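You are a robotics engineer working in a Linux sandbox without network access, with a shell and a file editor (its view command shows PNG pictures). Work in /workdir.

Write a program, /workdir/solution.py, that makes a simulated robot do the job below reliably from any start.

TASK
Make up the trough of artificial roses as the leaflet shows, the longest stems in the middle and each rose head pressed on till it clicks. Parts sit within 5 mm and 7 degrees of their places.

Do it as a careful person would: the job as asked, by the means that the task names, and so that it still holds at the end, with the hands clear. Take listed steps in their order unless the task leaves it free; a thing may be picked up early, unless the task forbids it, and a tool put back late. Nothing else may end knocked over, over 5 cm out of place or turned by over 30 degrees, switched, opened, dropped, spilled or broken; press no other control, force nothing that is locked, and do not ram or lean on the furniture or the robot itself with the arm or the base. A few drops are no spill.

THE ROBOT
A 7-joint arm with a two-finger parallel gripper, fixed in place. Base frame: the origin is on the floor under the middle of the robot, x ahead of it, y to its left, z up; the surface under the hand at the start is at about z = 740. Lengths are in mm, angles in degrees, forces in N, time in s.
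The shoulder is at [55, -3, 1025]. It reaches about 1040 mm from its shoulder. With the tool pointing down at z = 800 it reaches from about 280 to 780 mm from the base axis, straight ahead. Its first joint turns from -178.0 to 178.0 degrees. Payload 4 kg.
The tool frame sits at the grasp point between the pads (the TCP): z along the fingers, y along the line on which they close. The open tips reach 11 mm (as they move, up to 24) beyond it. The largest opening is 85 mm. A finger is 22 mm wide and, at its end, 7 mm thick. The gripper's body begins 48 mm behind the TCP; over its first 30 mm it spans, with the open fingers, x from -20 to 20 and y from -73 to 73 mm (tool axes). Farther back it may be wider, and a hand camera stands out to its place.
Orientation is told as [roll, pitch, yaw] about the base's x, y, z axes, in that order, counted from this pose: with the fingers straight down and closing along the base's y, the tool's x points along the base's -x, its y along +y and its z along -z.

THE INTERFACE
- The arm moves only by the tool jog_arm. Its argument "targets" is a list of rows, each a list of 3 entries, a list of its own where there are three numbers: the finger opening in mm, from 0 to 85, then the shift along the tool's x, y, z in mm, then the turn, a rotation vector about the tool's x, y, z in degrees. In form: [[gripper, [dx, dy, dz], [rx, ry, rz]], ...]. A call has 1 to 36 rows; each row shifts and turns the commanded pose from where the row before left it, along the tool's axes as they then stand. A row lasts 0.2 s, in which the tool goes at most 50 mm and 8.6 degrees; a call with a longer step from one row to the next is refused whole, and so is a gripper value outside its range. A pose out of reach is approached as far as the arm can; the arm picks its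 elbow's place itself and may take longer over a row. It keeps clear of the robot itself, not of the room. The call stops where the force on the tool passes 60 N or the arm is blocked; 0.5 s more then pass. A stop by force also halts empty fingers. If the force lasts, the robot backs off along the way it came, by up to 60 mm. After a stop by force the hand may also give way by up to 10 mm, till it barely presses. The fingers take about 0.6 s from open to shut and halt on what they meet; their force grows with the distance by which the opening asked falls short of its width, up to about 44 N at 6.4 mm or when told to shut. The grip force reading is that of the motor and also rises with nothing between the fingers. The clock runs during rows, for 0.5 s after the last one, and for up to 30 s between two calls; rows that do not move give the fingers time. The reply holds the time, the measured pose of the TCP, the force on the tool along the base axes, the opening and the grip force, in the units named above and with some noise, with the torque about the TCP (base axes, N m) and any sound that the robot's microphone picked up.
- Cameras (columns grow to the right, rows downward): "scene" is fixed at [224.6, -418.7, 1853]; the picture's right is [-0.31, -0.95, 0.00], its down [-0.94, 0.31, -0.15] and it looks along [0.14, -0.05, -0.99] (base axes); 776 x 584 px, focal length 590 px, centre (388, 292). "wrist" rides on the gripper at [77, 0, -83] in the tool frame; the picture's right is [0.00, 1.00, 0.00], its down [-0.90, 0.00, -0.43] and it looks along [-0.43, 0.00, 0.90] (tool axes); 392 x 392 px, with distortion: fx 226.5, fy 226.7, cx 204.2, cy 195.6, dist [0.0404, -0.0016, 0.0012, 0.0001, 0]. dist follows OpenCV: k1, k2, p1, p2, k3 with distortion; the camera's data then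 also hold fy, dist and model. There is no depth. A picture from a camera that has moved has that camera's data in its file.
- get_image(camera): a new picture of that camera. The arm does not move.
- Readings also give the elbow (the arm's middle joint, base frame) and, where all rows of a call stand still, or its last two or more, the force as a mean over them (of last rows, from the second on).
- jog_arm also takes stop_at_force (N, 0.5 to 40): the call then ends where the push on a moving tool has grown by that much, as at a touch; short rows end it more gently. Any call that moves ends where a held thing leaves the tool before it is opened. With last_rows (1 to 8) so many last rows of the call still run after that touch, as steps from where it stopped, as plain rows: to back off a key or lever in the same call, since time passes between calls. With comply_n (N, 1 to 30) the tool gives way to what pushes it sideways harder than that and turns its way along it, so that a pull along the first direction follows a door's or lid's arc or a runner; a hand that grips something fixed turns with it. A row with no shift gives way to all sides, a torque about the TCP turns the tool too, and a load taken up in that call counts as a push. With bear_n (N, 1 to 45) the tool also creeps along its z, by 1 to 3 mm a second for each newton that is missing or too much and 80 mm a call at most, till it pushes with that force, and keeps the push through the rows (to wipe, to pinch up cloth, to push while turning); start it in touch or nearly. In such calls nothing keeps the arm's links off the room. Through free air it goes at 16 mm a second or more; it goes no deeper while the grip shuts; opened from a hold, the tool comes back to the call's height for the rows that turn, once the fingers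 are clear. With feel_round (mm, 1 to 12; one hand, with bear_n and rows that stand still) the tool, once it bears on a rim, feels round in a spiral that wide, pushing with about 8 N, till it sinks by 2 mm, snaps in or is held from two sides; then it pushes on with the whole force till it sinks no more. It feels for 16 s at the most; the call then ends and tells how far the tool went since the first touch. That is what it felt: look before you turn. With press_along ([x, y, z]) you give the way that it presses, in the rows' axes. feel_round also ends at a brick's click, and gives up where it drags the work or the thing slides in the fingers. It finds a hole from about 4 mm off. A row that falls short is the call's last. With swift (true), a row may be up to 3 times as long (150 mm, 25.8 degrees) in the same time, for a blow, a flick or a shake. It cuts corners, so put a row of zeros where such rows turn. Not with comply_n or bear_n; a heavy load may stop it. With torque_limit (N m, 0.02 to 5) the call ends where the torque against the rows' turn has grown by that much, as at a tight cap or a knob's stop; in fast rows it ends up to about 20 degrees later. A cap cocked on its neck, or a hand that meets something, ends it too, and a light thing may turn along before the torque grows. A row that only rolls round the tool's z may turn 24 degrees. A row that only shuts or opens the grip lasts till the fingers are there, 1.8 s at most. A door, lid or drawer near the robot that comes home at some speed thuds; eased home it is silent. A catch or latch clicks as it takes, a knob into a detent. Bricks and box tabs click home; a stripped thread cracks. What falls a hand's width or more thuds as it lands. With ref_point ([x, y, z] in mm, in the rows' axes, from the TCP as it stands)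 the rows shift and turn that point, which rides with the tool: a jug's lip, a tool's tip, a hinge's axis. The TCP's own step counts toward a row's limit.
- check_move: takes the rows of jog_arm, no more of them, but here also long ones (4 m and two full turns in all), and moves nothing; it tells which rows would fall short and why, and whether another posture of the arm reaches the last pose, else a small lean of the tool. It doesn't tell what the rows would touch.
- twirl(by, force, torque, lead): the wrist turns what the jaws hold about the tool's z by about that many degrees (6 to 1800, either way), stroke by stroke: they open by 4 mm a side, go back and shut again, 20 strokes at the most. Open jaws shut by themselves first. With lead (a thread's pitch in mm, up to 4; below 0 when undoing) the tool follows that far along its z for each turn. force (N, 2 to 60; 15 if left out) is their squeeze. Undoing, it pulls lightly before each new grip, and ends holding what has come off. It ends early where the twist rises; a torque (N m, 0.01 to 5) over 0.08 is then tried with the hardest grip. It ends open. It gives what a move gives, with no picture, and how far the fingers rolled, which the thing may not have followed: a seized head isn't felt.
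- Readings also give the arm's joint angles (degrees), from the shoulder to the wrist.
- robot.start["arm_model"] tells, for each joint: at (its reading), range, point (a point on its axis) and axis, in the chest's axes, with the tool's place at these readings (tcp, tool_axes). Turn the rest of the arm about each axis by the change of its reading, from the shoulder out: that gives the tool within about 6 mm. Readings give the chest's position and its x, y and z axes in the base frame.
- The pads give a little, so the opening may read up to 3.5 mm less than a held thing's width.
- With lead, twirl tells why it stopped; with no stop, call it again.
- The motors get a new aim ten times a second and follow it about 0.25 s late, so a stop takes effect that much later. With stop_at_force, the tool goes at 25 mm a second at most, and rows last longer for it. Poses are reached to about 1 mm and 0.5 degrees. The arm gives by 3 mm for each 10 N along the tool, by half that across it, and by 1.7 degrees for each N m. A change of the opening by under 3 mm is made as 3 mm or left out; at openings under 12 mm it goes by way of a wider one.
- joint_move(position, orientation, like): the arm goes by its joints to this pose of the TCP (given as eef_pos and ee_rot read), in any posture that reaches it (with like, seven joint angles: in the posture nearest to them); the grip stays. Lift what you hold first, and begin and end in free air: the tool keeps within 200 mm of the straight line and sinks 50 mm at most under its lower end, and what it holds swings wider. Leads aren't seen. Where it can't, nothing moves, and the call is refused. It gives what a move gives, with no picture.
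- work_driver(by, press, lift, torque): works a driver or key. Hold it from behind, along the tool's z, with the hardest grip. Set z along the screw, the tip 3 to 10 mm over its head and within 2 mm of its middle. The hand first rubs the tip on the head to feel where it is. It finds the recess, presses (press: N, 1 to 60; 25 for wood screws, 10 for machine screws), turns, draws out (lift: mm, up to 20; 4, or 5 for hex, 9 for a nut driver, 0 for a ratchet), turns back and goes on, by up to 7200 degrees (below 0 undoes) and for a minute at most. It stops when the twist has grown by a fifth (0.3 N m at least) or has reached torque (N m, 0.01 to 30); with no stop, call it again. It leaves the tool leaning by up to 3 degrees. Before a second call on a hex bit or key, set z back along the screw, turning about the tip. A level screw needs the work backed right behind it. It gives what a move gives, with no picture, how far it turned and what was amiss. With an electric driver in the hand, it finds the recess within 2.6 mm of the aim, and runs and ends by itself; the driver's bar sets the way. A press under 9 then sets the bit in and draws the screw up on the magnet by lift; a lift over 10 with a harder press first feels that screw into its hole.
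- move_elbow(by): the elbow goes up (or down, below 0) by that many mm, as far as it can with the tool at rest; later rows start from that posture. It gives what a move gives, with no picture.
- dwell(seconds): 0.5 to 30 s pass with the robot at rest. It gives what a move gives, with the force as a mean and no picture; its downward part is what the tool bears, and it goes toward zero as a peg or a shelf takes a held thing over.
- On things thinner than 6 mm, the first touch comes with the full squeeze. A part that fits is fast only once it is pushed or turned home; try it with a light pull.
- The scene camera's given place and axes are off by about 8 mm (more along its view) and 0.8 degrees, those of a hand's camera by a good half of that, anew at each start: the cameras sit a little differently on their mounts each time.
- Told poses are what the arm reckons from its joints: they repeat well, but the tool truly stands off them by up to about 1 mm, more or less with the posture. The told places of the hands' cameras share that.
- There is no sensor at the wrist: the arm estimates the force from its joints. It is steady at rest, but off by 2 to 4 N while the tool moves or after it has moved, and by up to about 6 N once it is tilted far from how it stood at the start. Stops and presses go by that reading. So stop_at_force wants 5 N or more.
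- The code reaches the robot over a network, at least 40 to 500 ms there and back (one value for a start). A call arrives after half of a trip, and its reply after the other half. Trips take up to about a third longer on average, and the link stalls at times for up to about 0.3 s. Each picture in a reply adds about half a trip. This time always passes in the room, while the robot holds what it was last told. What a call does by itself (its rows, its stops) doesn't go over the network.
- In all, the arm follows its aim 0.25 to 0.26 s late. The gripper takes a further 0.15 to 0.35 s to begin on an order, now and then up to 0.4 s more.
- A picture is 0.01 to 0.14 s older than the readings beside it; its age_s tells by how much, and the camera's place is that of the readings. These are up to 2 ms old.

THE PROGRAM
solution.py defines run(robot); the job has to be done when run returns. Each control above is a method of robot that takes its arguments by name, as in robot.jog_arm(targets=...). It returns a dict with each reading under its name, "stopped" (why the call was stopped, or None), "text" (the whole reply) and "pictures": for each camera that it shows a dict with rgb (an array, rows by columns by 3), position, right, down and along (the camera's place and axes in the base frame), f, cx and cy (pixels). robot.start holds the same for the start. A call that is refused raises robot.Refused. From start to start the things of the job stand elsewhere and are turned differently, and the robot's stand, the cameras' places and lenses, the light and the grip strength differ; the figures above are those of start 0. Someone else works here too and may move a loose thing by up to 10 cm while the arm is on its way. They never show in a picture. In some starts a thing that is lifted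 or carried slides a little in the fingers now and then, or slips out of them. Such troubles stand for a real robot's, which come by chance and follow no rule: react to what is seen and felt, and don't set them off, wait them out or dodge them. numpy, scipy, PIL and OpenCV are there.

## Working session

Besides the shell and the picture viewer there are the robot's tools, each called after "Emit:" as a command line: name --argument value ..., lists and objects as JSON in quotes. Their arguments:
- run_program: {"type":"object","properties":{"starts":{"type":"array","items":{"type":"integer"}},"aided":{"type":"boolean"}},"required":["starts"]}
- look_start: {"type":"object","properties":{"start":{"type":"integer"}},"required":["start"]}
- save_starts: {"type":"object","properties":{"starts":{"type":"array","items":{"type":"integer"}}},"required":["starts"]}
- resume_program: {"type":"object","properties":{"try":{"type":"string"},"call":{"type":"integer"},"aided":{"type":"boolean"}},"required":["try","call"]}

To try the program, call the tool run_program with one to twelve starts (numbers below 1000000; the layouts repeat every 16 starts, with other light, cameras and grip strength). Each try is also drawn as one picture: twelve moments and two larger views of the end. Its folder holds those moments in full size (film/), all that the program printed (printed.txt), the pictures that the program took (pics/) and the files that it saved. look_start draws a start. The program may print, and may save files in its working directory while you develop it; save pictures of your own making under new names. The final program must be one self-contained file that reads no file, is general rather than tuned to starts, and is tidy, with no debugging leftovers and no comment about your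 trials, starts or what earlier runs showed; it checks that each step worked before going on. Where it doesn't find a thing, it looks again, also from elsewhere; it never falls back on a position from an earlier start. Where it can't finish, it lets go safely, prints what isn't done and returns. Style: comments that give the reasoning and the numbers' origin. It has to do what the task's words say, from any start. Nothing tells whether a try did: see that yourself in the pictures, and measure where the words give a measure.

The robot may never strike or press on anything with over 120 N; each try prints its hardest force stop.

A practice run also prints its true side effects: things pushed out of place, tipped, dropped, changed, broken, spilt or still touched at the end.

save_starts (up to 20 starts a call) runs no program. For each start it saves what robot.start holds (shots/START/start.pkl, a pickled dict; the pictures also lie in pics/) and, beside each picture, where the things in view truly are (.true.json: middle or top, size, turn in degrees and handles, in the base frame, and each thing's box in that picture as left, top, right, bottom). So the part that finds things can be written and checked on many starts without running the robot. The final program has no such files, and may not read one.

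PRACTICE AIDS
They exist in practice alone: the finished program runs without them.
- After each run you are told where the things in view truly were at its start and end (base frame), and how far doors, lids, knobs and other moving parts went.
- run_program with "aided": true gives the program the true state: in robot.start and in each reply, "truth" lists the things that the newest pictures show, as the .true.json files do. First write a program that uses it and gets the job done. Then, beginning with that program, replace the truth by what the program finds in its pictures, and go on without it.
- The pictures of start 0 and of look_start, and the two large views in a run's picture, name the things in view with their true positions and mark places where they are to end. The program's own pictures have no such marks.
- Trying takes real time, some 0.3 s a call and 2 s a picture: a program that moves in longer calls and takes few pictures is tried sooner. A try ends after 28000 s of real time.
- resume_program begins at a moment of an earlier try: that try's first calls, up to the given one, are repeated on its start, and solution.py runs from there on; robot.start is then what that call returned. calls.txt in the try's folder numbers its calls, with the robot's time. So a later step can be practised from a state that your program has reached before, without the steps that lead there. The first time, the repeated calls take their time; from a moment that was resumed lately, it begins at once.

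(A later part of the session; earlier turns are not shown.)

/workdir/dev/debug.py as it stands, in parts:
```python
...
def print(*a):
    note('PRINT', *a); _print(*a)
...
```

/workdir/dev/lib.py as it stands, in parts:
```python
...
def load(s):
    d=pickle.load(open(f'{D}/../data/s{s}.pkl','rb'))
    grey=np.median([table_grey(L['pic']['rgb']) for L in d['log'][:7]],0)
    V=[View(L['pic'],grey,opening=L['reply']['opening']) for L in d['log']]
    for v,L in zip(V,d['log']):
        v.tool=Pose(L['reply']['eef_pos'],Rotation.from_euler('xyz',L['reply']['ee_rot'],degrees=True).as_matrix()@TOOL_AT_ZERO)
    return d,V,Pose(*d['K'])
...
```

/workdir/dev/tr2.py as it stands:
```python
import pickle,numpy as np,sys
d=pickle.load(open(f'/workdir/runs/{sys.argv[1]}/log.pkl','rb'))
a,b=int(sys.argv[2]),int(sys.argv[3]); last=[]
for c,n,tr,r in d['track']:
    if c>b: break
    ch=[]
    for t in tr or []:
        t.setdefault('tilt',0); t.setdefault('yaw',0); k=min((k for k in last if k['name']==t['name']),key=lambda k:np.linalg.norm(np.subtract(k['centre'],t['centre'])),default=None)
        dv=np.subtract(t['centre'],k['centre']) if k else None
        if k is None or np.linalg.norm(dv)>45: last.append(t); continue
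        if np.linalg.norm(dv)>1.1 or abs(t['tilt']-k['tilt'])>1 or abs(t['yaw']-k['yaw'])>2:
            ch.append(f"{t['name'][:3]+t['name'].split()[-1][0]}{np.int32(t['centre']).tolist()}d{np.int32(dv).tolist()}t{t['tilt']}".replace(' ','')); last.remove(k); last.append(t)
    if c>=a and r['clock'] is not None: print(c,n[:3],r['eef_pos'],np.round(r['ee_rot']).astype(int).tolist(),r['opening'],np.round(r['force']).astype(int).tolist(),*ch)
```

```bash
cd /workdir; cat runs/031_start120/notes.txt | head -40; python3 dev/tr2.py 031_start120 0 32 | cut -c1-220
```

```text
[4|p-1] PRINT Setback: a move ended early: fell short.
[9|p-1] PRINT Setback: a move ended early: fell short.
[14|p-1] PRINT Setback: a move ended early: fell short.
[19|p-1] PRINT Setback: a move ended early: fell short.
[24|p-1] PRINT Setback: a move ended early: fell short.
[29|p-1] PRINT Setback: a move ended early: fell short.
[32|p-1] PRINT Not done: moss block, moss block, short stem, short stem, medium stem, medium stem, long stem, long stem, yellow rose head, yellow rose head, pink rose head, pink rose head, white rose head, white rose head, the check of rose 1, the check of rose 2, the check of rose 3, the check of rose 4, the check of rose 5, the check of rose 6.
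1 jog [532.9, -75.5, 1108.8] [0, 0, 30] 85.2 [-1, 0, -2]
2 mov [532.8, -75.6, 1108.9] [0, 0, 30] 85.2 [-1, 0, -2]
3 jog [532.8, -75.6, 1108.8] [0, 0, 30] 85.2 [-1, 0, -2]
4 mov [532.8, -75.6, 1108.8] [0, 0, 30] 85.2 [-1, 0, -2]
5 jog [532.8, -75.6, 1108.8] [0, 0, 30] 85.2 [-1, 0, -2]
6 jog [533.3, -74.7, 1108.7] [0, 0, 31] 85.2 [-1, 0, -2]
7 mov [533.3, -74.7, 1108.6] [0, 0, 31] 85.2 [-1, 0, -2]
8 jog [533.3, -74.7, 1108.7] [0, 0, 31] 85.2 [-1, 0, -2]
9 mov [533.3, -74.7, 1108.7] [0, 0, 31] 85.2 [-1, 0, -2]
10 jog [533.3, -74.7, 1108.7] [0, 0, 31] 85.2 [-1, 0, -3]
11 jog [533.2, -74.4, 1109.7] [0, 0, 31] 85.2 [-1, 0, -2]
12 mov [533.2, -74.4, 1109.7] [0, 0, 31] 85.2 [-1, 0, -2]
13 jog [533.2, -74.4, 1109.7] [0, 0, 31] 85.2 [-1, 0, -2]
14 mov [533.2, -74.4, 1109.7] [0, 0, 31] 85.2 [-1, 0, -2]
15 jog [533.2, -74.4, 1109.7] [0, 0, 31] 85.2 [-1, 0, -2]
16 jog [533.7, -73.8, 1108.6] [0, 0, 31] 85.2 [-2, 0, -2]
17 mov [533.7, -73.8, 1108.7] [0, 0, 31] 85.2 [-2, 0, -2]
18 jog [533.7, -73.8, 1108.7] [0, 0, 31] 85.2 [-2, 0, -2]
19 mov [533.7, -73.8, 1108.7] [0, 0, 31] 85.2 [-2, 0, -2]
20 jog [533.7, -73.8, 1108.7] [0, 0, 31] 85.2 [-2, 0, -2]
21 jog [533.8, -73.6, 1109.6] [0, 0, 31] 85.2 [-1, 0, -2]
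22 mov [533.8, -73.6, 1109.6] [0, 0, 31] 85.2 [-1, 0, -2]
23 jog [533.8, -73.6, 1109.6] [0, 0, 31] 85.2 [-1, 0, -2]
24 mov [533.8, -73.6, 1109.6] [0, 0, 31] 85.2 [-1, 0, -2]
25 jog [533.8, -73.6, 1109.6] [0, 0, 31] 85.2 [-1, 0, -2]
26 jog [533.2, -72.4, 1109.8] [0, 0, 31] 85.2 [-1, -1, -1]
27 mov [533.4, -72.3, 1108.6] [0, 0, 31] 85.2 [-1, -1, -1]
28 jog [533.4, -72.3, 1108.7] [0, 0, 31] 85.2 [-1, -1, -1]
29 mov [533.4, -72.3, 1108.7] [0, 0, 31] 85.2 [-1, -1, -1]
30 jog [533.4, -72.3, 1108.7] [0, 0, 31] 85.2 [-1, -1, -1]
31 jog [533.5, -71.3, 1108.6] [0, 0, 31] 85.2 [-1, -1, -1]
32 mov [533.5, -71.4, 1108.7] [0, 0, 31] 85.2 [-1, -1, -1]
```

```bash
cd /workdir; cat dev/parts/20_arm.py
```

```text
# ---------------------------------------------------------------------------------------------
# The arm: reach, clearance, paths
# ---------------------------------------------------------------------------------------------
OPEN = 85.0


class Setback(Exception):
    """A step did not go as planned; the caller looks again and tries anew."""


def finger_tip(opening):
    """How far the tips reach beyond the TCP: they swing on 57.5 mm links, from 11 to 24 mm."""
    return np.sqrt(57.5 ** 2 - (37 - (OPEN - opening) / 2) ** 2) - 33


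def hand_balls(opening, mount):
    """Balls (x, y, z, radius in the tool frame) that cover fingers, gripper, camera and wrist."""
    half, tip = opening / 2, finger_tip(opening)
    side = [(x, half + 3.7, tip - back, 3.7) for x in (-7.3, 0, 7.3) for back in (3.7, 11, 18, 26, 34)]
    side += [(x, half + y, tip, 0) for x in (-11, 11) for y in (0, 7)]
    side += [(x, half + y, tip - back, r) for x in (-5, 5) for y, back, r in ((8, 20, 6), (11, 33, 8))]
    inner, outer = np.array([half + 8, tip - 44.5]), np.array([half + 25.5, tip - 51])
    knuckle = np.array([55 + 7 * opening / OPEN, -63 - 24 * opening / OPEN])
    for t in (0, 0.33, 0.66, 1):
        side += [(x, *(inner + t * ([13, -77] - inner)), 7.5) for x in (-12, 0, 12)]
        side.append((0, *(outer + t * (knuckle - outer)), 11))
    side += [(0, 20, -68, 21), (0, 40, -80, 16), (62, 24, -160, 26)]
    middle = [(0, 0, -68, 21), (0, 0, -100, 41), (0, 0, -128, 42), (0, 0, -165, 49), (0, 0, -205, 49),
              (0, 0, -255, 52), (0, 0, -310, 58), (62, 0, -160, 26), (55, 0, -120, 18),
              (*mount((0, 0, -10)), 23)]
    side = np.array(side, float)
    return np.vstack([side, side * [1, -1, 1, 1], middle])


class Arm:
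    """Moves the tool along checked paths, with the elbow up and the wrist bent one way."""

    def __init__(self, robot):
        self.robot = robot
        self.reply = robot.start
        self.opening = OPEN                     # the commanded opening
        self.load = None                        # balls of the held thing, in the tool frame
        self.sounds = ""
        self.rng = np.random.default_rng(0)
        self.model = model = robot.start["arm_model"]
        self.joints = joints = np.array(model["point"]) + robot.start["chest position"]
        self.shoulder = np.array([*joints[0, :2], joints[1, 2]])
        self.upper, self.fore = norm(joints[3] - joints[1]), norm(joints[5] - joints[3])
        self.hand = norm(np.array(model["tcp"]) - model["point"][5])
        self.mount = NOMINAL_MOUNT              # the hand camera in the tool frame
        self.zeros = np.zeros(7)                # what has to be added to the joints' readings
        self.aim = self.pose                    # the commanded pose, from which rows count

    # ---- readings
    @property
    def pose(self):
        rotation = Rotation.from_euler("xyz", self.reply["ee_rot"], degrees=True).as_matrix()
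        return self.righted(Pose(self.reply["eef_pos"], rotation @ TOOL_AT_ZERO), self.screws())

    @property
    def force(self):
        return np.array(self.reply["force"], float)

    @property
    def gap(self):
        return self.reply["opening"]

    def screws(self):
        """For each joint as it stands: the shift and turn, in the base frame, that one more degree gives the hand."""
        moved, rows = Pose(), []
        for point, axis, by in zip(self.joints, self.model["axis"], np.subtract(self.reply["joint angles"], self.model["at"])):
            rows.append(np.r_[np.radians(np.cross(moved(point), moved.R @ axis)), moved.R @ axis])
            moved = moved @ Pose(point, turn(axis, by)) @ Pose(-point)
        return np.array(rows)

    def righted(self, told, screws):
        """The true pose of the tool or its camera."""
        return Pose().nudged(self.zeros @ screws) @ told

    # ---- kinematics, for arrays of places p and tool directions z
    def _links(self, p, z):
        """Elbow, wrist, the shoulder's distance to it, and the axes of the elbow and wrist joints."""
        wrist = p - self.hand * z
        reach = norm(wrist - self.shoulder)
        out = unit(wrist - self.shoulder)
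        hinge = unit(np.cross(UP, out))
        along = np.clip((reach ** 2 + self.upper ** 2 - self.fore ** 2) / (2 * reach), 0, self.upper)
        elbow = (self.shoulder + along[..., None] * out
                 + np.sqrt(self.upper ** 2 - along ** 2)[..., None] * np.cross(out, hinge))
        return elbow, wrist, reach, hinge, unit(np.cross(wrist - elbow, z))

    def roll(self, p, R):
        """The last joint's angle."""
        pitch = self._links(p, R[..., 2])[4]
        return np.degrees(np.arctan2(np.sum(pitch * R[..., 0], -1), -np.sum(pitch * R[..., 1], -1)))

    def with_roll(self, p, z, roll):
        """The tool's axes for a direction and an angle of the last joint."""
        pitch = self._links(p, z)[4]
        across, roll = np.cross(z, pitch), np.radians(roll)[..., None]
        x = np.sin(roll) * pitch + np.cos(roll) * across
        return np.stack([x, np.cross(z, x), z], axis=-1)

    def ease(self, p, R):
        """How far poses keep from the joints' limits and from postures in which joints race.

        Those are a straight elbow or wrist and an upright upper arm. Below 0 is to be shunned, and
        the reach ends at -4.5. The unit is about a degree; 2 mm of reach count as one.
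        """
        z = R[..., 2]
        elbow, wrist, reach, hinge, pitch = self._links(p, z)
        bend = angle(wrist - elbow, z)
        lean = 90 - angle(elbow - self.shoulder, level(wrist - self.shoulder))
        return np.min([(self.upper + self.fore - 9 - reach) / 2, (reach - 290) / 2, lean - 7,
                       (norm(level(wrist - self.shoulder)) - 220) / 2, bend - 22, 113 - bend,
                       125 - angle(hinge, pitch), 160 - np.abs(self.roll(p, R))], axis=0)

    def gaps(self, p, R, shapes, opening=None, load=None):
        """For each pose and shape, the least distance from hand, forearm and load to it."""
        balls = hand_balls(self.opening if opening is None else opening, self.mount)
        if load is not None:
            balls = np.vstack([balls, load])
        elbow, wrist = self._links(p, R[..., 2])[:2]
        forearm = wrist[:, None] + np.array([0.2, 0.4, 0.7])[:, None] * (elbow - wrist)[:, None]
        centres = np.concatenate([p[:, None] + balls[:, :3] @ R.transpose(0, 2, 1), forearm], axis=1)
        radii = np.r_[balls[:, 3], 55, 55, 55]
        # A ball that stays over 40 from a shape in all these poses needs no closer look.
        middles = centres.mean(axis=0)
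        extents = norm(centres - middles).max(axis=0) + radii + 40
        gaps = np.full((len(p), len(shapes)), 40.0)
        for k, shape in enumerate(shapes):
            near = shape.distance(middles) < extents
            if near.any():
                gaps[:, k] = (shape.distance(centres[:, near]) - radii[near]).min(axis=1, initial=40)
        return gaps

    def clearance(self, p, R, shapes, opening=None, load=None):
        return self.gaps(p, R, shapes, opening, load).min(axis=1)

    # ---- paths
    def _node(self, pose):
        return np.r_[pose.p, pose.z, self.roll(pose.p, pose.R)]

    @staticmethod
    def _length(a, b):
        """The length of a leg; a degree counts as the 3 mm that it moves the hand's far parts."""
        return norm(a[..., :3] - b[..., :3]) + 3 * angle(a[..., 3:6], b[..., 3:6]) + 1.5 * np.abs(a[..., 6] - b[..., 6])

    def effort(self, p, R, start=None):
        """How long the ways to these poses are, from start or from where the tool is."""
        nodes = np.concatenate([p, R[..., 2], self.roll(p, R)[..., None]], axis=-1)
        return self._length(self._node(start or self.aim), nodes)

    def _leg(self, a, b, spacing):
        """Poses from node a to node b. The last joint turns evenly, so it never meets its stop."""
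        t = np.linspace(0, 1, 2 + int(self._length(a, b) / spacing))[:, None]
        nodes = a + t * (b - a)
        p, z = nodes[:, :3], unit(nodes[:, 3:6])
        return p, self.with_roll(p, z, nodes[:, 6])

    def plan(self, goal, shapes, margin):
        """Nodes of a short free path to goal, or None."""
        first, last = self._node(self.aim), self._node(goal)
        ends_p, ends_R = np.array([self.aim.p, goal.p]), np.array([self.aim.R, goal.R])
        tight = self.gaps(ends_p, ends_R, shapes, load=self.load)
        stiff = min(self.ease(ends_p, ends_R).min() - 1, 0)

        def free(a, b):
            p, R = self._leg(a, b, 14)
            if self.ease(p, R).min() < stiff:
                return False
            # Where an end is itself tight, the margin grows from what it has: steeply up to 0, then slowly.
            away = norm(p[:, None] - ends_p)[..., None]
            need = np.minimum(tight + 0.6 * away, np.maximum(tight, 0) + 0.12 * away).min(axis=1) - 1
            return all(np.all(self.gaps(p[k::4], R[k::4], shapes, load=self.load) >= need[k::4].clip(max=margin))
                       for k in (2, 0, 1, 3) if len(p) > k)

        def cost(route):
            return sum(self._length(a, b) + 40 for a, b in zip(route, route[1:]))

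        def stray(node, spread):
            shift = np.r_[self.rng.normal(0, spread, 2), abs(self.rng.normal(0, spread))]
            lean = node[3:6] + self.rng.normal(0, spread / 500, 3) - self.rng.uniform(0, spread / 100) * UP
            return np.r_[node[:3] + shift, unit(lean), np.clip(node[6] + self.rng.normal(0, spread / 4), -150, 150)]

        def moved(node, by):
            return np.r_[node[:3] + by, node[3:]]

        if free(first, last):
            return [first, last]
        routes = []
        for rise in (25, 60, 110, 170):
            top = max(first[2], last[2]) + rise
            routes += [[first, moved(first, (top - first[2]) * UP), moved(last, (top - last[2]) * UP), last],
                       [first, moved(first, -rise * first[3:6]), moved(last, -rise * last[3:6]), last]]
        routes += [[first, stray(first + self.rng.uniform() * (last - first), 90), last] for _ in range(60)]
        for route in sorted(routes, key=cost):
            if all(free(a, b) for a, b in zip(route, route[1:])):
                return route
        # No simple route: grow a tree of free legs from either end until they can be joined.
        trees = [[[first]], [[last]]]
        for k in range(700):
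            mine, other = trees[k % 2], trees[1 - k % 2]
            branch = mine[self.rng.integers(len(mine))]
            node = stray(branch[-1], self.rng.choice([30, 60, 120]))
            if not free(branch[-1], node):
                continue
            mine.append(branch + [node])
            for twig in sorted(other, key=lambda b: self._length(b[-1], node))[:2]:
                if free(node, twig[-1]):
                    route = (mine[-1] + twig[::-1])[::-1 if k % 2 else 1]
                    short = [0]
                    while short[-1] < len(route) - 1:
                        short.append(next(j for j in range(len(route) - 1, short[-1], -1)
                                          if j == short[-1] + 1 or free(route[short[-1]], route[j])))
                    return [route[j] for j in short]
        return None

    # ---- moves
    def _take(self, reply):
        self.reply = reply
        self.sounds += "".join(line for line in reply["text"].splitlines() if line.startswith("heard"))

    def follow(self, poses, **options):
        """Runs one row for each pose; gives the reason if the call was stopped."""
        for at in range(0, len(poses), 36):
            rows, last = [], self.aim
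            for pose in poses[at:at + 36]:
                rows.append([self.opening, last.local(pose.p).tolist(), last.turn_to(pose).tolist()])
                last = pose
            self._take(self.robot.jog_arm(targets=rows, **options))
            self.aim = last
            if self.reply["stopped"] or "out of reach" in self.reply["text"]:
                self.aim = self.pose
                return self.reply["stopped"] or "fell short"
        return None

    def line(self, goal, step=25.0, **options):
        """Moves straight to goal by rows of at most step mm."""
        return self.follow(self.aim.steps_to(goal, step, 6), **options)

    def travel(self, goal, shapes, must=True):
        """Goes to goal round the shapes; tells whether there was a way."""
        route = self.plan(goal, shapes, 18) or self.plan(goal, shapes, 9)
        if route is None:
            if must:
                raise Setback("there is no free way")
            return False
        poses = []
        for a, b in zip(route, route[1:]):
            leg = [Pose(*pose) for pose in zip(*self._leg(a, b, 5))]
            kept = [leg[0]]
            for pose, after in zip(leg[1:], leg[2:]):
                if norm(after.p - kept[-1].p) > 42 or norm(kept[-1].turn_to(after)) > 8:
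                    kept.append(pose)
            # The arm follows 0.25 s late; a row at rest keeps it from cutting the corner.
            poses += kept[1:] + [leg[-1], leg[-1]]
        poses.pop()
        # The elbow swings out as the wrist goes round the base, so it is raised every 30 degrees.
        wrists = np.array([level(pose.p - self.hand * pose.z - self.shoulder) for pose in [self.aim] + poses])
        swing = np.cumsum(angle(wrists[:-1], wrists[1:]))
        stage = np.floor(swing / (swing[-1] + 0.01) * np.ceil(swing[-1] / 30))
        for k in np.unique(stage):
            stopped = self.follow([pose for pose, s in zip(poses, stage) if s == k])
            self.raise_elbow()
            if stopped:
                raise Setback(f"a move ended early: {stopped}")
        return True

    def raise_elbow(self):
        """Brings the elbow back over the arm's plane, where the reach model has it."""
        if norm(self._links(self.aim.p, self.aim.z)[0] - self.reply["elbow"]) > 35:
            with contextlib.suppress(self.robot.Refused):
                self._take(self.robot.move_elbow(by=150.0))

    def grip(self, opening):
        self.opening = float(opening)
        return self.follow([self.aim])
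```

```bash
cd /workdir; python3 - <<'E'
import pickle,numpy as np
L=pickle.load(open('runs/031_start120/log.pkl','rb'))
print(L.keys())
for t in L['track'][:8]: print([np.round(x,1).tolist() if not isinstance(x,(str,dict,type(None))) and not (isinstance(x,list) and x and isinstance(x[0],dict)) else (x if isinstance(x,str) else '..') for x in t])
E
ls runs/031_start120; head -12 runs/031_start120/calls.txt | cut -c1-400; cat dev/debug.py
```

```text
dict_keys(['log', 'start', 'fits', 'saves', 'track'])
[1, 'jog_arm', '..', '..']
[2, 'move_elbow', '..', '..']
[3, 'jog_arm', '..', '..']
[4, 'move_elbow', '..', '..']
[5, 'jog_arm', '..', '..']
[6, 'jog_arm', '..', '..']
[7, 'move_elbow', '..', '..']
[8, 'jog_arm', '..', '..']
calls.txt
film
film.png
log.pkl
notes.txt
pics
printed.txt
solution.py
1 1.8 s jog_arm
2 3.0 s move_elbow
3 4.0 s jog_arm
4 5.2 s move_elbow
5 6.3 s jog_arm
6 7.5 s jog_arm
7 8.7 s move_elbow
8 9.8 s jog_arm
9 11.0 s move_elbow
10 12.1 s jog_arm
11 13.4 s jog_arm
12 14.6 s move_elbow


# ---- development hooks
import pickle, time, traceback, os
LOG = []; NOTES = []; _snap = Eye.snap; _run = run; TRUTH = {}; CALLS = [0]; TRACK = []
def note(*a):
    NOTES.append(f"[{CALLS[0]}|p{len(LOG) - 1}] " + " ".join(str(x) for x in a))
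class Counted:
    def __init__(self, robot):
        self.robot, self.start, self.Refused = robot, robot.start, robot.Refused
    def __getattr__(self, name):
        def call(**kw):
            reply = getattr(self.robot, name)(**kw); CALLS[0] += 1
            TRACK.append((CALLS[0], name, reply.get('truth'), {k: reply.get(k) for k in ('clock', 'eef_pos', 'ee_rot', 'opening', 'force', 'grip_force', 'wrist_torque', 'joint angles')}))
            if name == 'get_image': TRUTH['pic'] = reply
            elif reply['stopped'] or 'heard' in reply['text'] or name not in ('jog_arm', 'move_elbow'):
                note(name, reply['stopped'], np.round(reply['force']), reply['eef_pos'], reply['opening'], [l for l in reply['text'].splitlines() if l.startswith('heard')])
            return reply
        return call
def snap(self):
    view = _snap(self); reply = TRUTH['pic']
    LOG.append(dict(pic=reply["pictures"]["wrist"], reply={k: v for k, v in self.arm.reply.items() if k != 'pictures'},
                    truth=reply.get('truth'), fix=(self.fix.p, self.fix.R), grey=self.grey, zeros=self.arm.zeros, screws=view.screws))
    view.n = len(LOG) - 1
    return view
Eye.snap = snap
def centre_of(th):
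    return th.pose((0, 0, th.length / 2 if isinstance(th, Stem) else 22 if isinstance(th, Head) else -23 if isinstance(th, Trough) else 0))
def versus(th, truth=None):
    T = [t for t in truth or TRUTH.get('pic', {}).get('truth') or [] if th.name.split()[-1] in t['name']]
    if not T: return f"{th.name} {centre_of(th).round(1)} t{angle(th.pose.z, UP):.1f}"
    t = min(T, key=lambda t: norm(centre_of(th) - t['centre']))
    return f"{th.name}{'' if th.name in t['name'] else '!!' + t['name']} err{(centre_of(th) - t['centre']).round(1)} t{angle(th.pose.z, UP):.1f}/{t['tilt']}"
def state(things):
    return [(type(t).__name__, t.pose.p, t.pose.R, getattr(t, 'length', getattr(t, 'colour', None))) for t in things]
FITS = []
_measure = Scene.measure
def measure(self, thing, views, *a, **k):
    before = thing.pose
    FITS.append(dict(views=[v.n for v in views], before=state([thing]), scene=state([self.trough] + self.loose + self.placed)))
    try:
        q = _measure(self, thing, views, *a, **k)
    except Setback:
        note('measure FAILED', len(FITS) - 1, [v.n for v in views], versus(thing)); raise
    FITS[-1]['after'] = state([thing])
    note('measure', len(FITS) - 1, [v.n for v in views], versus(thing), f'q{q:.2f} moved {norm(thing.pose.p - before.p):.1f}')
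    return q
Scene.measure = measure
_survey = Scene.survey
def survey(self):
    try:
        _survey(self)
    finally:
        surveyed(self)
def surveyed(self):
    if not self.clutter: return
    truth = {(t['name'], *t['centre']): t for l in LOG[-25:] for t in l['truth'] or []}
    note('survey table', round(self.table, 1), 'zeros', self.arm.zeros.round(2), 'missing', self.missing(''), *['\n    ' + versus(t, list(truth.values())) for t in [self.trough] + self.loose])
    FITS.append(dict(survey=state([self.trough] + self.loose + self.placed), clutter=self.clutter[0].points, fixed=[(b.pose.p, b.pose.R, b.half) for b in self.fixed[1:]]))
Scene.survey = survey
_gauge = Hand.gauge
def gauge(self, view, *a):
    before = self.in_hand
    FITS.append(dict(views=[view.n], in_hand=(before.p, before.R), held=state([self.held]), scene=state([self.scene.trough] + self.scene.loose + self.scene.placed)))
    q = _gauge(self, view, *a)
    d = self.in_hand @ before.inverse()
    note('gauge', len(FITS) - 1, versus(self.held), f'q{q:.2f}', 'tip moved', (self.in_hand.p - before.p).round(1), Pose().turn_to(d).round(1))
    return q
Hand.gauge = gauge
_lower = Hand.lower
def lower(self, end, *a, **k):
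    left = _lower(self, end, *a, **k); note('lower left', round(left, 1), 'force', self.arm.force.round(1)); return left
Hand.lower = lower
_choose = Hand.choose_grip
def choose_grip(self, thing, grips, ends, pose=None):
    t = time.process_time(); r = _choose(self, thing, grips, ends, pose)
    if pose is None: note('grip', thing.name, np.round(r[0]), r[1] and (r[1].p.round(), round(angle(r[1].z, -UP))), r[2:], f'{time.process_time() - t:.1f}s')
    return r
Hand.choose_grip = choose_grip
def checkpoint(name):
    inner = getattr(Job, name)
    def step(self, place):
        sc = self.scene
        note('=====', name, place, 'clock', self.arm.reply['clock'])
        SAVES[CALLS[0]] = dict(step=(name, place), table=sc.table, trough=state([sc.trough]), loose=state(sc.loose), fix=(self.eye.fix.p, self.eye.fix.R), grey=self.eye.grey, zeros=self.arm.zeros,
            placed=[{k: state([v])[0] for k, v in d.items()} for d in (sc.blocks, sc.stems, sc.heads)], clutter=sc.clutter[0].points, berth=sc.berth[0].points,
            fixed=[(b.pose.p, b.pose.R, b.half) for b in sc.fixed[1:]], opening=self.arm.opening)
        return inner(self, place)
    step.__name__ = name
    setattr(Job, name, step)
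_lean = Scene.measure_lean
def lean(self, hole, views=()):
    n = len(LOG); stem = self.stems[hole]
    try: _lean(self, hole, views)
    finally:
        top = stem.pose((0, 0, stem.length + 11))
        note('lean', hole, [v.n for v in views], '+%d' % (len(LOG) - n), versus(stem), 'off', level(top - self.hole(hole)).round(1)[:2],
             [(np.subtract(t['centre'], top)).round(1)[:2].tolist() for t in LOG[-1]['truth'] or [] if 'head' in t['name'] and norm(np.subtract(t['centre'], top)) < 15])
Scene.measure_lean = lean
_confirm = Scene._shows_block
def confirm(self, thing, views, *a, **k):
    t = copy.copy(thing); q = _confirm(self, thing, views); t.screens = self.shapes(thing)
    note('confirm', [v.n for v in views], versus(thing), q, 'q%.2f' % t.refine(views), 'off', (t.pose.p - thing.pose.p).round(1)); return q
Scene._shows_block = confirm
_bloom = Scene._shows_bloom
def bloom(self, head, views):
    q = _bloom(self, head, views); note('bloom', [v.n for v in views], versus(head), q); return q
Scene._shows_bloom = bloom
_print = print
def print(*a):
    note('PRINT', *a); _print(*a)
def thing_of(s):
    k, p, R, x = s; P = Pose(p, R)
    return Trough(P) if k == 'Trough' else Block(P) if k == 'Block' else Stem(P, x) if k == 'Stem' else Head(P, x, 749.0)
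def resumed(robot):
    name, call = open('/workdir/dev/resume.txt').read().split()
    old = pickle.load(open(f'/workdir/runs/{name}/log.pkl', 'rb')); S = old['saves'][int(call)]
    robot.start = {**old['start'], **robot.start, 'arm_model': old['start']['arm_model']}; CALLS[0] = int(call)
    job = Job(robot); sc = job.scene
    job.eye.fix, job.eye.grey = Pose(*S['fix']), S['grey']; job.arm.mount = NOMINAL_MOUNT @ job.eye.fix; job.arm.opening = S['opening']
    sc.table, sc.trough, sc.loose, sc.known = S['table'], thing_of(S['trough'][0]), [thing_of(x) for x in S['loose']], True
    sc.blocks, sc.stems, sc.heads = [{k: thing_of(v) for k, v in d.items()} for d in S['placed']]
    sc.clutter, sc.berth = [Cloud(S['clutter'], 4)], [Cloud(S['berth'], 20)]
    job.arm.zeros = S.get('zeros', np.zeros(7)); job.arm.aim = job.arm.pose; sc.fence = [Outside(Box(sc.trough.pose, (1400, 1540, 4000)))]
    sc.fixed = [Slab(sc.table)] + [Box(Pose(p, R), 2 * h) for p, R, h in S['fixed']]; sc.board = sc.fixed[1]
    if os.path.exists('/workdir/dev/trial.py'):
        exec(open('/workdir/dev/trial.py').read(), globals() | dict(job=job))
    else:
        job.work()
SAVES = {}
for _n in ('seat_block', 'plant_stem', 'press_head', 'set_plumb'): checkpoint(_n)
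def run(robot):
    t = time.process_time(); w = time.time()
    try:
        robot = Counted(robot)
        resumed(robot) if robot.start['clock'] > 0 else _run(robot)
    except Exception:
        print('CRASH', traceback.format_exc()[-420:])
    pickle.dump(dict(log=LOG, start=robot.start, fits=FITS, saves=SAVES, track=TRACK), open('log.pkl', 'wb'))
    open('notes.txt', 'w').write('\n'.join(NOTES) + '\n')
    print('pics', len(LOG), 'calls', CALLS[0], 'cpu', round(time.process_time() - t), 'wall', round(time.time() - w), 'clock', LOG and LOG[-1]['reply']['clock'])
```

```bash
cd /workdir; cat dev/parts/55_scene.py
```

```text
# ---------------------------------------------------------------------------------------------
# What stands where
# ---------------------------------------------------------------------------------------------
TABLE = 740.0                                   # the first guess; the trough's rim then tells
# The leaflet's picture, along the trough: the stem in each hole, and the head on that stem.
STEMS = ("short stem", "medium stem", "long stem", "long stem", "medium stem", "short stem")
HEADS = tuple(f"{colour} rose head" for colour in ("yellow", "pink", "white", "white", "pink", "yellow"))
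KIT = (Block.name,) * 2 + STEMS + HEADS


class Scene:
    """The model of the table, and the looks that keep it true."""

    def __init__(self, arm, eye):
        self.arm, self.eye = arm, eye
        self.table, self.board, self.trough, self.known = TABLE, None, None, False
        self.fixed, self.clutter, self.berth, self.fence = [], [], [], []
        self.loose = []                         # parts that still lie about
        self.blocks, self.stems, self.heads = {}, {}, {}    # parts in their places, by bay or hole

    @property
    def placed(self):
        return [*self.blocks.values(), *self.stems.values(), *self.heads.values()]

    def shapes(self, *without):
        things = [thing for thing in [self.trough] + self.loose + self.placed if thing not in without]
        return self.fixed + self.clutter + self.fence + shapes_of(things)

    def roomy(self):
        """The shapes for long moves: these also stay above all low things, seen or not."""
        return self.shapes() + self.berth + [Slab(self.floor)]

    @property
    def floor(self):
        return self.table + 60

    def missing(self, kind):
        """The names of the kit's parts of a kind that are neither loose nor placed."""
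        names = [name for name in KIT if kind in name]
        for thing in self.loose + self.placed:
            if thing.name in names:
                names.remove(thing.name)
        return names

    def seats(self, bay):
        """A block's two poses in a bay."""
        return [self.trough.pose.nudged((Trough.BAYS[bay], 0, 25 - Trough.DEPTH, 0, 0, flip)) for flip in (0, 180)]

    def hole(self, number):
        """The bottom of a hole in the moss, counted along the trough."""
        return self.trough.pose((Trough.BAYS[number // 3] + Block.HOLES[number % 3], 0, 50 - Trough.DEPTH - Block.HOLE_DEPTH))

    def hole_floor(self, place):
        """The height of a standing stem's foot: in the moss, or else in a rack."""
        return self.table + (33 if self.trough.under(place) else 13)

    def surface(self, place):
        """The height of the board under a place, or else of the table."""
        return self.table + 9 * (self.board.distance(level(place) + self.board.pose.p[2] * UP) < 0)

    def lying_on(self, thing):
        """The loose parts that would be lifted along with this one."""
        def depth(lower, upper):
            balls = lower.balls()
            lifted = lower.pose(balls[:, :3]) + np.array([6, 12, 20])[:, None, None] * UP
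            return np.maximum(balls[:, 3] - distance(upper.shapes(), lifted), 0).sum()

        return [other for other in self.loose if other is not thing and other.pose.z[2] < 0.9
                and depth(thing, other) > depth(other, thing) + 5]

    def beside(self, thing, within):
        """The loose parts that are so near this one, the nearest first."""
        def gap(other):
            return distance(other.shapes(), thing.pose(thing.balls()[:, :3])).min()

        return sorted((other for other in self.loose if other is not thing and gap(other) < within), key=gap)

    def resting_places(self, thing):
        """Poses in which a part could lie on the board, those with the most room round them first."""
        balls, others, places = thing.balls(), self.shapes(thing)[2:], []
        spots = self.board.pose(grid(np.arange(-240, 241, 30), np.arange(-140, 141, 20), [4.5]).reshape(-1, 1, 3))
        for yaw in range(0, 360, 30):
            R = turn(UP, yaw) @ thing.lying()
            body = balls[:, :3] @ R.T
            origins = spots - level(body.mean(axis=0)) + (1 - (body[:, 2] - balls[:, 3]).min()) * UP
            room = (distance(others, origins + body) - balls[:, 3]).min(axis=1)
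            room[self.board.distance(level(origins + body) + self.board.pose.p[2] * UP).max(axis=1) > 0] = 0
            for _ in range(3):
                k = room.argmax()
                places.append((room[k], Pose(origins[k, 0], R)))
                room[norm(spots[:, 0] - spots[k, 0]) < 50] = 0
        return [pose for room, pose in sorted(places, key=lambda place: -place[0]) if room > 10]

    # ---- single things
    def measure(self, thing, views, guesses=()):
        """Fits a thing to the pictures, from its pose or a better guess. What stands in the trough moves with it."""
        before, screens, fits = thing.pose, self.shapes(thing), []
        for start in (before, *guesses):
            trial = copy.copy(thing)
            trial.pose, trial.screens = start, screens
            fits.append((trial.refine(views), trial))
        agreed, best = max(fits, key=lambda entry: entry[0])
        if agreed < 0.5:
            raise Setback(f"the {thing.name} is not where it was")
        vars(thing).update(vars(best))
        if thing is self.trough:
            for part in self.placed:
                part.pose = thing.pose @ before.inverse() @ part.pose
        return agreed

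    def track_trough(self, bay, views):
        """Measures the trough in these pictures if they show the bay, and else looks at it."""
        marks = self.trough.landmarks(bay)
        if np.mean([view.shows(view.project(marks)) for view in views]) > 0.6:
            with contextlib.suppress(Setback):
                return self.measure(self.trough, views)
        return self.measure(self.trough, self.eye.around(2, marks, 300, (15, 30), self.roomy(), screens=self.shapes(self.trough)))

    def inspect(self, thing, earlier=()):
        """Two more pictures of a thing from close by."""
        wishes = dict(screens=self.shapes(thing), axis=None if isinstance(thing, Block) else thing.pose.z)
        return self.eye.around(2, thing.landmarks(), *thing.LOOK, self.roomy(), earlier, **wishes)

    def locate(self, thing, views=()):
        """Measures a loose part, from more sides if need be; gives the pictures."""
        for _ in range(3):
            views = self.inspect(thing, views)
            with contextlib.suppress(Setback):
                self.measure(thing, views)
                return views
        raise Setback(f"the {thing.name} is not where it was")

    def measure_lean(self, hole, views=()):
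        """Measures how the stem in a hole leans, in these pictures or with more."""
        stem = self.stems[hole]
        for attempt in range(3):
            if attempt or not views:
                views = self.inspect(stem, views)
            with contextlib.suppress(Setback):
                self.measure(self.trough, views)
            trial = copy.copy(stem)
            trial.screens = self.shapes(stem)
            if trial.refine_lean(views, self.hole(hole)) > 0.55:
                stem.pose = trial.pose
                return
        raise Setback(f"the {stem.name} does not show in its place")

    def confirm(self, thing):
        """Checks that a block or head is in its place, from elsewhere too if need be; else it no longer counts as placed."""
        views = []
        for _ in range(2):
            if self._shows_bloom(thing, views) if isinstance(thing, Head) else self._shows_block(thing, views):
                return
        self.forget(thing)
        raise Setback(f"the {thing.name} does not show in its place")

    def _shows_block(self, block, views):
        views[:] = self.inspect(block, views)
        with contextlib.suppress(Setback):
            self.measure(self.trough, views)
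        trial = copy.copy(block)
        trial.screens = self.shapes(block)
        return trial.refine(views) > 0.45 and norm(trial.pose.p - block.pose.p) < 3.5 and angle(trial.pose.z, UP) < 6

    def _shows_bloom(self, head, views):
        """From above, its colour has to hide the stem; white shows as no colour."""
        view = self.eye.look(head.pose((0, 0, 28)), 260, (0, 12), self.roomy() + [Slab(self.table + 290)], views)
        views.append(view)
        disc = head.pose([radius * heading(a) + 28 * UP for radius in (0, 4, 8, 12) for a in range(0, 360, 15)])
        bloom = view.unmasked() & ~view.mask("any") if head.colour == "white" else view.mask(head.colour)
        return view.at(bloom, view.project(disc)).mean() > 0.8

    def forget(self, thing):
        self.blocks, self.stems, self.heads = ({place: part for place, part in parts.items() if part is not thing}
                                               for parts in (self.blocks, self.stems, self.heads))

    # ---- the whole table
    def withdraw(self):
        """Takes the hand up and back, clear of everything."""
        arm = self.arm
        out = unit(level(arm.aim.p - arm.shoulder))
        for radius, height in itertools.product((480, 420, 540), (370, 410)):
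            p = level(arm.shoulder) + radius * out + (self.table + height) * UP
            goal = Pose(p, arm.with_roll(p, -UP, np.clip(arm.roll(arm.aim.p, arm.aim.R), -140, 140)))
            if arm.travel(goal, self.shapes() + self.berth if self.trough else [Slab(arm.aim.p[2] - 40)], must=False):
                return
        raise Setback("there is no way up")

    def _find_trough(self, high):
        """Looks over the table, ahead first and then farther to either side."""
        out = unit(level((self.trough.pose.p if self.trough else self.arm.aim.p) - self.arm.shoulder))
        for swing in (0, -40, 40, -80, 80, -20, 20, -120, 120):
            way = turn(UP, swing) @ out
            aim = level(self.arm.shoulder) + 580 * way + self.table * UP
            for _ in range(3):
                view = self.eye.look(aim, 520, (10, 20), high, toward=UP - 0.25 * way, roll=0 if swing else None)
                trough, aim = Trough.find(view, self.table + 55)
                if trough:
                    return trough, view
                if aim is None:
                    break
        raise Setback("the trough is not to be seen")

    def survey(self):
        """Finds everything anew, except the parts that are in their places."""
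        self.withdraw()
        high = [Slab(self.table + 300)]         # nothing on the table is taller, the leaflet included
        trough, first = self._find_trough(high + self.fence)
        ground = Pose(level(trough.pose.p) + self.table * UP, trough.pose.R)
        # Walls are too plain to give depth, and one stands 730 from the trough: the arm stays in this box.
        self.fence = self.fence or [Outside(Box(ground, (1400, 1540, 4000)))]
        high += self.fence
        # Right, middle and left, with the hand turned three ways for the calibration; never twice alike.
        toward = ground.R @ (0, -0.3, 1) + level(self.arm.rng.uniform(-0.15, 0.15, 3))
        triples = [self.eye.triple(ground((u, v, 0)), 500, (12, 22), high, toward=toward, roll=roll)
                   for u, v, roll in ((240, 90, 90), (0, 40, 0), (-240, 20, -90))]
        views = [first] + sum(triples, [])
        if self.trough is None:
            if not self.eye.calibrate(views + self.eye.around(3, trough.pose.p, 470, (32, 40), high), trough):
                raise Setback("the camera could not be calibrated")
            self.trough, self.table = trough, trough.pose.p[2] - 55
        else:
            self.loose = []
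            # Roses may hide its ends.
            self.measure(self.trough, views, [trough.pose.shifted(along * trough.pose.x) for along in range(-30, 31, 15)])
        ground = Pose(level(self.trough.pose.p) + self.table * UP, self.trough.pose.R)
        views = [first] + [triple[0] for triple in triples]
        self.board = board = find_board(views, ground)
        points, colours = map(np.concatenate, zip(*map(relief, triples)))
        self.fixed = [Slab(self.table), board]
        self._find_clutter(points[colours != "green"], [board])
        low = [Slab(self.table + 205)] + self.fence + self.berth + shapes_of(self.placed)
        self._find_blocks(views, ground, low)
        views += self._find_stems(views, ground, low)
        self.fixed += find_racks(views, board)
        self._find_clutter(points[colours != "green"], [board] + shapes_of(self.loose))
        self._find_heads(points, colours, ground, low)
        self._find_clutter(points[colours != "green"], [board] + shapes_of(self.loose))
        self._adopt()
        if self.missing(""):
            raise Setback(f"the pictures lack: {', '.join(self.missing(''))}")
        self.known = True

    def _adopt(self):
        """Blocks and stems that have turned up in their places count as placed."""
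        def claim(parts, place, name, pose, near):
            for thing in self.loose:
                if thing.name == name and norm(thing.pose.p - pose.p) < near and angle(thing.pose.z, UP) < 5:
                    parts[place] = thing
                    self.loose.remove(thing)

        for bay in (0, 1):
            claim(self.blocks, bay, Block.name, self.seats(bay)[0], 5)
        for hole, name in enumerate(STEMS):
            claim(self.stems, hole, name, Pose(self.hole(hole)), 6)

    def _find_clutter(self, points, known):
        """Whatever stands up beside the board and the other known shapes."""
        points = points[(points[:, 2] > self.table + 15) & (points[:, 2] < self.table + 300)]
        points = points[np.minimum(distance(known, points), self.board.distance(level(points) + self.table * UP)) > 14]
        points = 6.0 * np.unique(np.rint(points / 6), axis=0)
        # A surface gives a point some 20 neighbours; mismatches along a straight edge give few.
        core = points[cKDTree(points).query_ball_point(points, 16, return_length=True) > 12]
        points = points[Cloud(core, 14).distance(points) < 0]

        def columns(tops):
            return np.vstack([level(tops[tops[:, 2] > z]) + z * UP for z in np.arange(self.table, self.table + 300, 8)])

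        # The pictures don't show all of a tall thing, so long moves take it for 300 high.
        tall = level(points[points[:, 2] > self.table + 120]) + (self.table + 300) * UP
        self.clutter = [Cloud(np.vstack([points, columns(points)]), 4)]
        self.berth = [Cloud(columns(np.vstack([points, tall])), 20)]

    def _find_blocks(self, views, ground, low):
        """A block lies on the board or the table, unless it has dropped into or onto the trough."""
        views = list(views)
        for u in (-150, 150, 0, None):
            self.loose = []
            for height, others in ((30, [self.trough]), (42, []), (80, [])):
                if self.missing("block"):
                    self.loose += Block.find(views, ground, height, shapes_of(others + self.loose + self.placed))
            if not self.missing("block") or u is None:
                return
            views.append(self.eye.look(ground((u, 0, 0)), 450, (15, 30), low, views))

    def _find_stems(self, overview, ground, low):
        """Stems are thin, so they get pictures from closer by and from the side; gives those."""
        others, views = list(self.loose), []
        solids = shapes_of([self.trough, *others, *self.blocks.values(), *self.heads.values()])
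        traces = Stem.traces(Witnesses(overview, "stem", self.table + 55), self.table, solids)
        for hole, stem in self.stems.items():
            if hole not in self.heads and not np.any(Rod(stem.pose((0, 0, 60)), stem.top, 15).distance(traces) < 0):
                self.forget(stem)
        known = list(self.stems.values())
        traces = traces[distance(solids + shapes_of(known), traces) > 12]
        for count in (4, 2, 2, 2):
            if not self.missing("stem"):
                break
            traces = traces[distance(self.berth, traces) > 10]      # the leaflet has green in it, too
            aim = crowd_middle(traces, 230) if len(traces) > 20 else ground.p
            views = self.eye.around(count, aim, 380, (30, 42), low, views)
            found, traces = Stem.find(overview[2:] + views, self.table, self.hole_floor, solids, known, self.arm.rng)
            self.loose = others + found
        return views

    def _find_heads(self, points, colours, ground, low):
        """The overview tells roughly where the heads are; closer pictures show each of them."""
        def unexplained(points, colours, known):
            keep = (np.abs(points[:, 2] - self.table - 70) < 55) & ~np.isin(colours, ("green", "wood"))
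            # Near the board, but not on the robot's own stand.
            keep &= (self.board.distance(points) < 250) & (norm(level(points - self.arm.shoulder)) > 250)
            keep[keep] = distance(known, points[keep]) > 14
            return points[keep], colours[keep]

        def rough(known, least):
            """Lumps of what is left over the bare pegs."""
            left = unexplained(points, colours, known)[0]
            return lumps(left[left[:, 2] > self.table + 34], least)

        known = self.shapes()[2:]
        for roll in (90, 0, -90):
            if not self.missing("head"):
                return
            middles = [middle for middle, _ in rough(known + shapes_of(self.loose), 45)] or [ground.p]
            more = relief(self.eye.triple(crowd_middle(middles, 200), 340, (0, 12), low, roll=roll))
            points, colours = np.vstack([points, more[0]]), np.r_[colours, more[1]]
            for head in Head.find(*unexplained(*more, known), self.table + 9):
                if distance(shapes_of(self.loose) + known, head.pose((0, 0, 30))) > 12 and head.name in self.missing("head"):
                    self.loose.append(head)
        # Heads that have fallen, or touch each other, take a look from all round.
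        tried = self.fixed[2:]
        for _ in range(5):
            left = rough(tried + shapes_of([self.trough] + self.loose + self.placed), 35)
            middle = next((middle for middle, alone in left if alone or self.surface(middle) > self.table), None)
            if middle is None or not self.missing("head"):
                return
            head = Head(Pose(level(middle) + self.surface(middle) * UP), "white", self.surface(middle))
            try:
                views = self.eye.around(2, middle, 230, (25, 40), self.roomy(), screens=self.shapes())
                self.locate(head, views)
                head.tell_colour(views)
                self.loose.append(head)
            except Setback:
                tried.append(Cloud([middle], 20))
```

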